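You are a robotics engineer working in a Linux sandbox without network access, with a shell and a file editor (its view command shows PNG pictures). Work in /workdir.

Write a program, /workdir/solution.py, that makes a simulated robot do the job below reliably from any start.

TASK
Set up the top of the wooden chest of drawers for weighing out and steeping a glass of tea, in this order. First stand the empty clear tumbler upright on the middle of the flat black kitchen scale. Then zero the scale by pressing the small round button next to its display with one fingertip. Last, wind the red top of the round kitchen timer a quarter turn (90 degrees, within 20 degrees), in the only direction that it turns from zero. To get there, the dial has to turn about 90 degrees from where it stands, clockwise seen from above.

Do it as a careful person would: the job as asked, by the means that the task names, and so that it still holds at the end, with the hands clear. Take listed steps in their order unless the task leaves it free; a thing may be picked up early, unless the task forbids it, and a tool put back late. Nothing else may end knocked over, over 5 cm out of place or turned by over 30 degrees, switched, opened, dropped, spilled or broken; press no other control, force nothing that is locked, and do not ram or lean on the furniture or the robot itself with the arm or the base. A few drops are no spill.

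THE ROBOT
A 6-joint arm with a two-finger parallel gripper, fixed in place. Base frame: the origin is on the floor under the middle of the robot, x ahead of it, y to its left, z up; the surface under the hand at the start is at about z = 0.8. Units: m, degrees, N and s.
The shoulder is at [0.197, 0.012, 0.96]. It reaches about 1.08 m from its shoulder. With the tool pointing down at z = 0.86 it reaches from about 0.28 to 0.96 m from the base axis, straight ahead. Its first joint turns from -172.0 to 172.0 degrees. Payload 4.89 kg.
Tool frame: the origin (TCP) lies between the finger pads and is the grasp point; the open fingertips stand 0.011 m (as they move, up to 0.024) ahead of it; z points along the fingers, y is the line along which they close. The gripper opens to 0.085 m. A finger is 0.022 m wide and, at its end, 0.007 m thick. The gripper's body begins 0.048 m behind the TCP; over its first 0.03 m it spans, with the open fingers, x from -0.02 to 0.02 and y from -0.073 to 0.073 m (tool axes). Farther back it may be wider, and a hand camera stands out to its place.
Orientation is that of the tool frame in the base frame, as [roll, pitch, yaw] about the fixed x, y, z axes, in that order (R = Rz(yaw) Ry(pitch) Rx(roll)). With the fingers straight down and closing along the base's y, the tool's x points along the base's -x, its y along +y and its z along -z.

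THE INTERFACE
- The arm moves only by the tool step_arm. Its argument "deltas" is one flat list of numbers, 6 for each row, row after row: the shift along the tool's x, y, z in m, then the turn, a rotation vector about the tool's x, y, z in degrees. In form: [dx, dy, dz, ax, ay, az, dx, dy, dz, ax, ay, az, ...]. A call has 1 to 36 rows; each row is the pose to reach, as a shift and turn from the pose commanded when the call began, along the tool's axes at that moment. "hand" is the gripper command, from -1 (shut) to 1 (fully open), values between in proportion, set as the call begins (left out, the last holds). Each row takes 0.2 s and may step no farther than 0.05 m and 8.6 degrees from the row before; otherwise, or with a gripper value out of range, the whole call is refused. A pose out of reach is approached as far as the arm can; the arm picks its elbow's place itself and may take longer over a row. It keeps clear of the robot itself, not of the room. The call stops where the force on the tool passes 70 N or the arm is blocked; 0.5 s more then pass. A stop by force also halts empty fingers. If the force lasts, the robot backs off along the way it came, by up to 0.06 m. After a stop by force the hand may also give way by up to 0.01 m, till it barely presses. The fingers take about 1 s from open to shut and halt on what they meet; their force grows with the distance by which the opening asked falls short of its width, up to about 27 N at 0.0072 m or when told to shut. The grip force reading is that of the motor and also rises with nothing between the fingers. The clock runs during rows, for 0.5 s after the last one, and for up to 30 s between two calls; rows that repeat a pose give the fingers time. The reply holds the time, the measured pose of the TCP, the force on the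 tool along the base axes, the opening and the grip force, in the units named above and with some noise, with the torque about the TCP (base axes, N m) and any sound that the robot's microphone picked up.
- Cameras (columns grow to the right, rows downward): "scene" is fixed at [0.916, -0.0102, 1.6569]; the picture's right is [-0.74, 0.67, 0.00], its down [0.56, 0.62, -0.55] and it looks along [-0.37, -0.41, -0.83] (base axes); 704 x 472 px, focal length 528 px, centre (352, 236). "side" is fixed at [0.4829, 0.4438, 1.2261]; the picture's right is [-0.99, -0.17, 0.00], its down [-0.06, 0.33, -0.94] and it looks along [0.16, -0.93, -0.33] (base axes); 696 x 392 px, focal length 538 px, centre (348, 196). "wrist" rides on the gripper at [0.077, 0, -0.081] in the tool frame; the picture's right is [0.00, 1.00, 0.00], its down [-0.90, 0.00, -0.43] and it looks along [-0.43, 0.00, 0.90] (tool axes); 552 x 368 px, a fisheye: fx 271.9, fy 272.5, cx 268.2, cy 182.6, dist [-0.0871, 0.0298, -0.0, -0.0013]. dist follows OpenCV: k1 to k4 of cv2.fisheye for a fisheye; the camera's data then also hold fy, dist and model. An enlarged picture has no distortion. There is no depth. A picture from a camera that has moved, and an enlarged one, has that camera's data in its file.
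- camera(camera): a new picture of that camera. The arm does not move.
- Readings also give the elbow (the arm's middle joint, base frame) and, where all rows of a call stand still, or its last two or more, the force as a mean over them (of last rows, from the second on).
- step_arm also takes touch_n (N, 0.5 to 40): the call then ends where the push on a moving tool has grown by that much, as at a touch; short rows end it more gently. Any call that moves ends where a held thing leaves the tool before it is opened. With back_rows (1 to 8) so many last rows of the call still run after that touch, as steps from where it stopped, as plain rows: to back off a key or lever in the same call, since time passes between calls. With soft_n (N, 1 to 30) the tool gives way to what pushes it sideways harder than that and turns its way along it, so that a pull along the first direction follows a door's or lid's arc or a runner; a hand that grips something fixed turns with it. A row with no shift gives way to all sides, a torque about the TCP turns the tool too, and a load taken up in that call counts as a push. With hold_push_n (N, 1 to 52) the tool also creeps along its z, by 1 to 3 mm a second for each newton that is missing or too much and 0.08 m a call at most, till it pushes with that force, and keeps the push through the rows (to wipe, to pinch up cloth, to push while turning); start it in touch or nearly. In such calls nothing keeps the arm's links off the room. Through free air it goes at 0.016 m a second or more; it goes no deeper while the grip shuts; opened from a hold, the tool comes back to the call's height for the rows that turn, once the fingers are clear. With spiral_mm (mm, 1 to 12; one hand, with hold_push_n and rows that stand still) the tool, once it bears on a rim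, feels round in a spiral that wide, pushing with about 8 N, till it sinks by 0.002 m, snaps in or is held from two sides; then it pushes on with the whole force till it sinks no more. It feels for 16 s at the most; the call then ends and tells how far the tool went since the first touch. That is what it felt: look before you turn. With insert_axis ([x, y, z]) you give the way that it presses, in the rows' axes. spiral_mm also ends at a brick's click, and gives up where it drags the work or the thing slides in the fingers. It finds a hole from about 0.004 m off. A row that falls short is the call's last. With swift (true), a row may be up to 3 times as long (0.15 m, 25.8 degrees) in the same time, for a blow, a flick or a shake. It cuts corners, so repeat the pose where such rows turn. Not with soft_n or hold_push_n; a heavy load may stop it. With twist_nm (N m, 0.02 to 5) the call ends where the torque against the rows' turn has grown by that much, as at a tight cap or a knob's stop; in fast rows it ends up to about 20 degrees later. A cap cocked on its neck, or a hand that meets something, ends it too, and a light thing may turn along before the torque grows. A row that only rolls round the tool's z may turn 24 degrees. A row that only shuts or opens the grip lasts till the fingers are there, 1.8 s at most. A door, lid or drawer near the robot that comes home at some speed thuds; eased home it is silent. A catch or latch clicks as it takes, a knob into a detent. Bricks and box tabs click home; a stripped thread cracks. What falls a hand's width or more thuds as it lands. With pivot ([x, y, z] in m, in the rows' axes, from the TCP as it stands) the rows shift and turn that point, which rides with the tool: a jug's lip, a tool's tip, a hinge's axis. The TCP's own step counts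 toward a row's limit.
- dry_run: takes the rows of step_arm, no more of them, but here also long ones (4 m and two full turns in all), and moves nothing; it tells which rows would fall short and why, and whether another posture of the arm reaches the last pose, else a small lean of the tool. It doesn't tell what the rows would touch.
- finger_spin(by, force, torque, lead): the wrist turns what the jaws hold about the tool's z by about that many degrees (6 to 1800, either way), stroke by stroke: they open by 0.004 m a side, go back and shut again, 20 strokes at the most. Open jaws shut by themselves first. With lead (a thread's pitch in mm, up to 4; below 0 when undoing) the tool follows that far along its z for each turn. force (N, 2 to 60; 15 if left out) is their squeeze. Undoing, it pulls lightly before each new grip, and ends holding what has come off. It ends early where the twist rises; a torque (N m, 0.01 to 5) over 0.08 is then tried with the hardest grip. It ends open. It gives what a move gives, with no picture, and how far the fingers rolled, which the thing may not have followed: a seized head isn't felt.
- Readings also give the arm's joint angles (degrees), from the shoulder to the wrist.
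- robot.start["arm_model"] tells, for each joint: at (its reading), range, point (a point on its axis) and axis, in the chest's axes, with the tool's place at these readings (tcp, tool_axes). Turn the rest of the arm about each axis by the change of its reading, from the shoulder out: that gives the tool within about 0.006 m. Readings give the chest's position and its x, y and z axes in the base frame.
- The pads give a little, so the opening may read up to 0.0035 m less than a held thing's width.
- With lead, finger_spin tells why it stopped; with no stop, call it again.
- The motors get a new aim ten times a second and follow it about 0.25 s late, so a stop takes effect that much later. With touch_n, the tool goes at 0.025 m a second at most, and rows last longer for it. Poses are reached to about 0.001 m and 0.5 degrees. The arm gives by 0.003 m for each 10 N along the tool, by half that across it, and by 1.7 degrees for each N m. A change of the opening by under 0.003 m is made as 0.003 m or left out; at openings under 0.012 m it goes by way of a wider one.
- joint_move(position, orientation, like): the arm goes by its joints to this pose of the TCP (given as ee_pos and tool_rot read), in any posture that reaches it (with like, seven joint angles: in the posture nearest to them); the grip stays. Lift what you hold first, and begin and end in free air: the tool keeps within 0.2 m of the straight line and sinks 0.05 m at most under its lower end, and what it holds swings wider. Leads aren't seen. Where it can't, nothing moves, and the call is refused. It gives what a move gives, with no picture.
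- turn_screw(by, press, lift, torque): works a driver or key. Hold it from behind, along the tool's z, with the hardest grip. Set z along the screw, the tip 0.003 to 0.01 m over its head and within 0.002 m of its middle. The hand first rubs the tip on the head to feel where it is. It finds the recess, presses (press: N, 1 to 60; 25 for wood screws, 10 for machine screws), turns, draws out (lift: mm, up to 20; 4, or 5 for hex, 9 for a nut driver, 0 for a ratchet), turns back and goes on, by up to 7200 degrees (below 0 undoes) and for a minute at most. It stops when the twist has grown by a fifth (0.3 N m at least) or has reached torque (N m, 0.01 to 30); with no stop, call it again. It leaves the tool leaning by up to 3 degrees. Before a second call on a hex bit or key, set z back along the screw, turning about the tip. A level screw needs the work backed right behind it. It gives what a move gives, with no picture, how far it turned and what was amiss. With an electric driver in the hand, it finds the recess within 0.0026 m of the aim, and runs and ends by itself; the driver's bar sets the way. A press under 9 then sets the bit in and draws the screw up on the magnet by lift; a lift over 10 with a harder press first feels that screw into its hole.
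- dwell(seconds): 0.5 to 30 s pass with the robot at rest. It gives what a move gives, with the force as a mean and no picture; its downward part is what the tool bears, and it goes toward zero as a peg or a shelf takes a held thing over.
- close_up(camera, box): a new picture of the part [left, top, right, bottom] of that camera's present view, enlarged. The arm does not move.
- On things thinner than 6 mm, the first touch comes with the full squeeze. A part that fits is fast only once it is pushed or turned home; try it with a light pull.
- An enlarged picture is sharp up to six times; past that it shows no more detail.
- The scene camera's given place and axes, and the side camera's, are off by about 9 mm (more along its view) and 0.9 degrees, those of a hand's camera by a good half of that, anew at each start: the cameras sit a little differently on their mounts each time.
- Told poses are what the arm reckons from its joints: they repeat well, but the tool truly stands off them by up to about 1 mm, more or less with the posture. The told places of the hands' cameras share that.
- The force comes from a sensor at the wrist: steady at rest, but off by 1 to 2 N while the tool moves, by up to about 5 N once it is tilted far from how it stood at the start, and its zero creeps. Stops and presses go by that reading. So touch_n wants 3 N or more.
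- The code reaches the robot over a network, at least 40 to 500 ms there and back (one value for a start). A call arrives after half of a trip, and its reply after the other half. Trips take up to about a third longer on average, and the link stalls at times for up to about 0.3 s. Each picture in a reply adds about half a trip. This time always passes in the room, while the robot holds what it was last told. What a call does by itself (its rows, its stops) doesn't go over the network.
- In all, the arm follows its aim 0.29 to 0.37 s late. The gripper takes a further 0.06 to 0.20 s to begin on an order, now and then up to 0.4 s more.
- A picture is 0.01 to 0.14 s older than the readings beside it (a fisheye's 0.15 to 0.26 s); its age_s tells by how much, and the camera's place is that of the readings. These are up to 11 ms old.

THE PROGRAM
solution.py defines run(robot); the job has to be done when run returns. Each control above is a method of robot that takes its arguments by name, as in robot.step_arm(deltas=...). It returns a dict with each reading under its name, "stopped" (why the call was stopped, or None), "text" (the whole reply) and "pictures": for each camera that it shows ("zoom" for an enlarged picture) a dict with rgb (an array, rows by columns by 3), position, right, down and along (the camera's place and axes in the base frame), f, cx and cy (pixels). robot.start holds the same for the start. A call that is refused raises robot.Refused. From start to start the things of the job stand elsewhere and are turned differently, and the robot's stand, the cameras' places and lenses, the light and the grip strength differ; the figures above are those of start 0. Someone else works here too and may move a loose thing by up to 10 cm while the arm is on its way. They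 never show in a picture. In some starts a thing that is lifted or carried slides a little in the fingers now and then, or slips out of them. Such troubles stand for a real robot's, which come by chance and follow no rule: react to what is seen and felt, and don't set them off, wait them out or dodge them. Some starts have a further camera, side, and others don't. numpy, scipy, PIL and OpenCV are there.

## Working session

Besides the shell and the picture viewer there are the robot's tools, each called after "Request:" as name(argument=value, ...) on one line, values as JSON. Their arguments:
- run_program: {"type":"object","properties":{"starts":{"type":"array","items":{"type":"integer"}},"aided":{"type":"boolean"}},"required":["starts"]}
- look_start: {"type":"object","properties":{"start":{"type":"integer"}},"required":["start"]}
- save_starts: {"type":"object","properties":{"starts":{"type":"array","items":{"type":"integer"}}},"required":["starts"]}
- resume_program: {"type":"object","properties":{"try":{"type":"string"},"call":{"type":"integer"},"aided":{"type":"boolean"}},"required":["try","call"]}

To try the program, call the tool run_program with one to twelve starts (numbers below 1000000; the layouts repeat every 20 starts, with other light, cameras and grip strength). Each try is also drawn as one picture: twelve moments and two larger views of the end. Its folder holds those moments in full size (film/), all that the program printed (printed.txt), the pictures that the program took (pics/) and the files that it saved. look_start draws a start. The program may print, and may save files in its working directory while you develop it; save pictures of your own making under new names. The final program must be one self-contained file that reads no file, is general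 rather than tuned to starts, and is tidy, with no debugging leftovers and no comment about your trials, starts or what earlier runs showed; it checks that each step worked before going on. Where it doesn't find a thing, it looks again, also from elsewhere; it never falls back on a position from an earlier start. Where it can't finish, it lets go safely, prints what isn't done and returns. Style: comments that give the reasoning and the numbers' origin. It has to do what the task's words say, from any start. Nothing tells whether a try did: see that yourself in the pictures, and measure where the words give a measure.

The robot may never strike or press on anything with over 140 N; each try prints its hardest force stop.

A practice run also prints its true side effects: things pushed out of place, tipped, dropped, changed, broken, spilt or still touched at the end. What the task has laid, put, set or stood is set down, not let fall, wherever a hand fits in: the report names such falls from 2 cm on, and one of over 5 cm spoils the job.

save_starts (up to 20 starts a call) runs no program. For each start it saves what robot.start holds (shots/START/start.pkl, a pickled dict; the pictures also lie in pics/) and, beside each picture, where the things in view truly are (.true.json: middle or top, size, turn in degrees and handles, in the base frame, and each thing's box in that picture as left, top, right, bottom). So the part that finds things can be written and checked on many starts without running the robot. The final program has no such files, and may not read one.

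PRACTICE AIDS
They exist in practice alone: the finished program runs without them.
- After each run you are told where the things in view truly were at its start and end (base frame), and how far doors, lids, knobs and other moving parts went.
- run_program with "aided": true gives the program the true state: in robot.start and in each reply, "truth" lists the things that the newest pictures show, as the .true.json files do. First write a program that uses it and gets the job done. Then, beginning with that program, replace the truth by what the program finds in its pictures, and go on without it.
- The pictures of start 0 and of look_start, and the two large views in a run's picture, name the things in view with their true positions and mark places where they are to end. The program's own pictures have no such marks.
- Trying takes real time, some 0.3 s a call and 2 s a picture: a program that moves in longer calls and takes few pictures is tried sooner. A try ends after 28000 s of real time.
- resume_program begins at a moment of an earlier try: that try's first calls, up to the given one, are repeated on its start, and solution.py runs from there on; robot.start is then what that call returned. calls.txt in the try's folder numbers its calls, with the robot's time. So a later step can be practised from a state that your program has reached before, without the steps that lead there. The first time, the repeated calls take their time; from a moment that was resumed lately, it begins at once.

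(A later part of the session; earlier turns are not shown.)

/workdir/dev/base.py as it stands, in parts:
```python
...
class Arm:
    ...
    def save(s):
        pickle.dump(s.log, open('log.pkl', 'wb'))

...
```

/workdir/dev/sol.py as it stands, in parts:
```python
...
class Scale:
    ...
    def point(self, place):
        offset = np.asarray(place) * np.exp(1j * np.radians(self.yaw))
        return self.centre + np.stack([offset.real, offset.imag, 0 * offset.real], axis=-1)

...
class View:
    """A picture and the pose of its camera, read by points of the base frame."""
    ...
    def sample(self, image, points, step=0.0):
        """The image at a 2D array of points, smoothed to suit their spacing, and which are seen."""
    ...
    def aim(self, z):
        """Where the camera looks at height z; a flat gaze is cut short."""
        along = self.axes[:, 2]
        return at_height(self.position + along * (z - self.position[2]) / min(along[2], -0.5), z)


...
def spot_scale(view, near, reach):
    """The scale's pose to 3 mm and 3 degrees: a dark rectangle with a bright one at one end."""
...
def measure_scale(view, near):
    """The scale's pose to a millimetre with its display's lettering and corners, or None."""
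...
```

```bash
cd /workdir && cat > dev/t20.py <<'EOF'
import glob, json, re, sys, numpy as np, cv2
sys.path.insert(0, 'dev')
from PIL import Image
import sol
tiles = []
for d in sorted(glob.glob('runs/022_start*') + glob.glob('runs/023_start*')):
    calls = [l.split() for l in open(d + '/calls.txt')]
    sig = ''.join({'camera': 'c', 'step_arm': 's', 'close_up': 'z', 'dry_run': 'd', 'dwell': 'w'}[c[3]] for c in calls)
    print(d[-8:], len(sig), sig[:sig.index('z')])
EOF
python dev/t20.py; python - <<'EOF'
from PIL import Image
import glob
print(Image.open(sorted(glob.glob('/workdir/runs/023_start119/film/*'))[-1]).size)
EOF
cat runs/023_start119/pics/068_wrist.json; cat runs/023_start119/pics/069_scene.json
```

```text
start100 113 cscscscscscsccsccscscsscsssssscsssssscscsssssssccscsc
start101 117 cscscscscscsccsccscscsscsssssscsssssscscsssssssccscsc
start102 111 cscscscscscsccsccscscsscsssssscsssssscscsssssssccscsc
start103 111 cscscscscscsccsccscscsscsssssscsssssscscsssssssccscsc
start104 111 cscscscscscsccsccscscsscsssssscsssssscscsssssssccscsc
start105 117 cscscscscscsccsccscscsscsssssscsssssscscsssssssccscsc
start106 116 cscscscscscsccsccscscscscsscsssssscsssssscscssssssscccscsc
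start107 120 cscscscscscsccsccscscsscssscscsscsssssscsssssscscsssssssccscsc
start108 111 cscscscscscsccsccscscsscsssssscsssssscscsssssssccscsc
start109 122 cscscscscscsccsccscscscsscsssssscssssssccscscsssssssccscsc
start110 117 cscscscscscsccsccscscsscsssssscsssssscscsssssssccscsc
start111 111 cscscscscscsccsccscscsscsssssscsssssscscsssssssccscsc
start112 111 cscscscscscsccsccscscsscsssssscsssssscscsssssssccscsc
start113 120 cscscscscscsccsccscscsscssscscsscsssssscsssssscscsssssssccscsc
start114 111 cscscscscscsccsccscscsscsssssscsssssscscsssssssccscsc
start115 111 cscscscscscsccsccscscsscsssssscsssssscscsssssssccscsc
start116 111 cscscscscscsccsccscscsscsssssscsssssscscsssssssccscsc
start117 119 cscscscscscsccsccscscscsscsssssscsssssscscsssssssccscsc
start118 111 cscscscscscsccsccscscsscsssssscsssssscscsssssssccscsc
start119 122 cscscscscscsccsccscsccscscsscsssssscsssssscscsssssssccscsc
(640, 400)
{"position": [0.6029, -0.0647, 1.0819], "right": [0.7093, 0.7049, 0.0028], "down": [0.6359, -0.6416, 0.4287], "along": [0.304, -0.3023, -0.9035], "f": 271.9, "cx": 268.2, "cy": 182.6, "fy": 272.5, "dist": [-0.0871, 0.0298, -0.0, -0.0013], "model": "fisheye", "age_s": 0.211}{"position": [0.9434, 0.1689, 1.5257], "right": [-0.7095, 0.7047, 0.0], "down": [0.5111, 0.5147, -0.6884], "along": [-0.4851, -0.4884, -0.7254], "f": 581.7, "cx": 352.0, "cy": 236.0, "age_s": 0.094}
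```

```bash
cd /workdir && cat > dev/t21.py <<'EOF'
import glob, json, re, sys, os, numpy as np, cv2
sys.path.insert(0, 'dev')
from PIL import Image
import sol
def load(p):
    pic = json.load(open(p[:-4] + '.json')); pic['rgb'] = np.array(Image.open(p).convert('RGB')); return pic
rows = []
for d in sorted(glob.glob('runs/022_start*') + glob.glob('runs/023_start*')):
    pics = sorted(glob.glob(d + '/pics/*.png'))
    first_zoom = next(i for i, p in enumerate(pics) if 'zoom' in p)
    before = pics[:first_zoom]
    last_scene = max(i for i, p in enumerate(before) if 'scene' in p)
    wr = [p for p in before[:last_scene] if 'wrist' in p][-2:]   # before and after the press
    tile = []
    for p in wr:
        v = sol.View(load(p))
        s = sol.measure_scale(v, v.aim(0.8) * [1, 1, 0] + [0, 0, 0.8])
        if s is None:
            s = sol.spot_scale(v, v.aim(0.8), 0.3)[0]
        a = np.arange(-0.016, 0.016, 0.0004); b = np.arange(-0.034, 0.034, 0.0004)
        im, _ = v.sample(v.rgb, s.point(sol.DISPLAY_AT + a[:, None] + 1j * b))
        tile.append(np.clip(im * 200 / np.percentile(im, 90), 0, 255).astype(np.uint8))
    t = np.vstack([np.zeros((18, tile[0].shape[1], 3), np.uint8)] + tile)
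    cv2.putText(t, d[-3:], (4, 14), cv2.FONT_HERSHEY_SIMPLEX, 0.5, (255, 255, 0), 1)
    rows.append(t)
Image.fromarray(np.vstack([np.hstack(rows[i:i + 5]) for i in range(0, 20, 5)])).save('dev/displays.png')
# the aborted approaches
out = []
for d in ('runs/022_start107', 'runs/023_start113'):
    wr = sorted(glob.glob(d + '/pics/*wrist.png'))
    print(d, [os.path.basename(p) for p in wr[8:16]])
    out.append(np.hstack([cv2.resize(np.array(Image.open(p).convert('RGB')), (368, 245)) for p in wr[9:13]]))
Image.fromarray(np.vstack(out)).save('dev/aborted.png')
EOF
python dev/t21.py
```

```text
runs/022_start107 ['020_wrist.png', '024_wrist.png', '027_wrist.png', '031_wrist.png', '036_wrist.png', '038_wrist.png', '042_wrist.png', '052_wrist.png']
runs/023_start113 ['020_wrist.png', '023_wrist.png', '026_wrist.png', '030_wrist.png', '035_wrist.png', '037_wrist.png', '041_wrist.png', '050_wrist.png']
```

View /workdir/dev/displays.png

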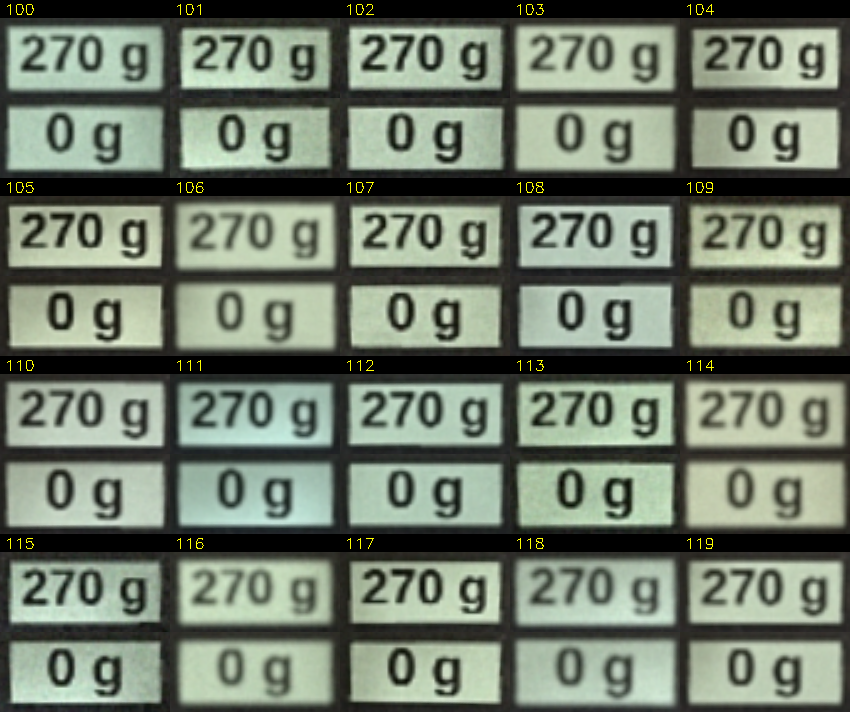

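View /workdir/dev/aborted.png

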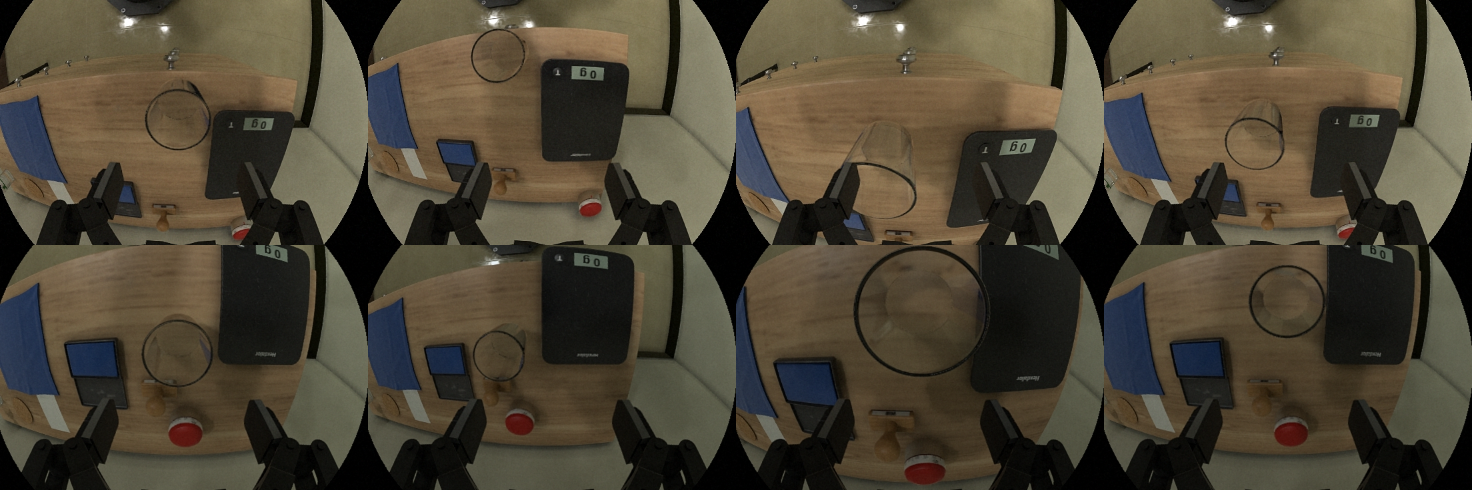

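```bash
cd /workdir && python - <<'EOF'
import glob, numpy as np, cv2
from PIL import Image
t = []
for d in sorted(glob.glob('runs/022_start*') + glob.glob('runs/023_start*')):
    im = np.array(Image.open(sorted(glob.glob(d + '/film/*'))[-1]).convert('RGB'))
    im = cv2.resize(im, (480, 300), interpolation=cv2.INTER_AREA)
    cv2.putText(im, d[-3:], (4, 18), cv2.FONT_HERSHEY_SIMPLEX, 0.6, (255, 255, 0), 2)
    t.append(im)
Image.fromarray(np.vstack([np.hstack(t[i:i + 4]) for i in range(0, 20, 4)])).save('dev/ends.png')
EOF
cmp solution.py runs/023_start119/solution.py && cmp solution.py runs/022_start100/solution.py && echo "solution.py is the tested file"; grep -nE "open\(|truth|pickle|imwrite|\.save" solution.py || echo "no file access, no truth"
```

```text
solution.py is the tested file
no file access, no truth
```

View /workdir/dev/ends.png

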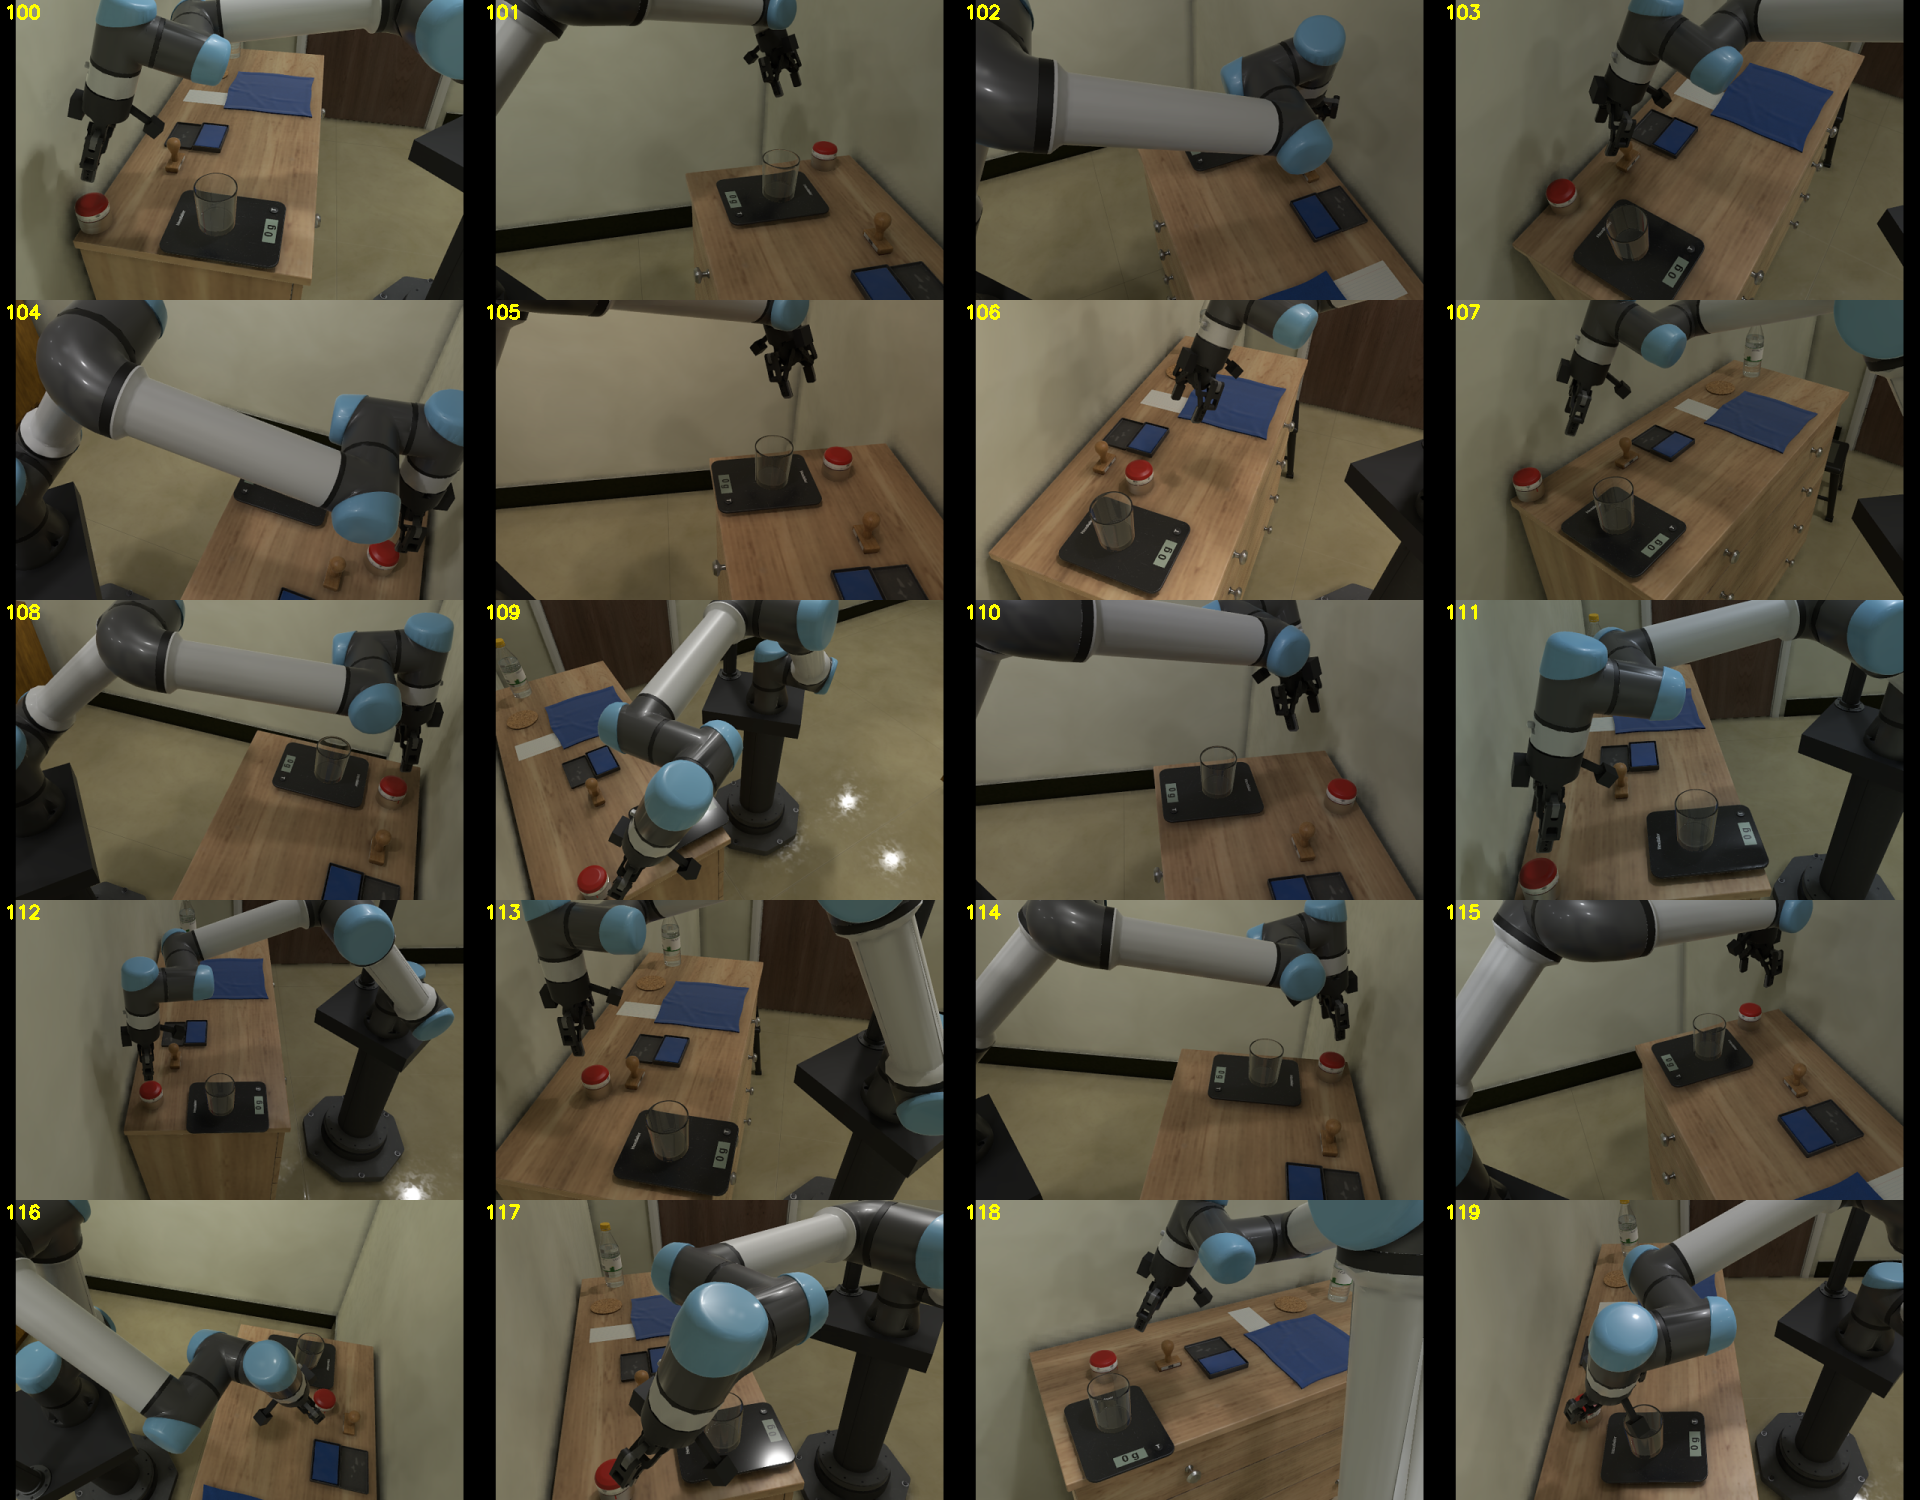

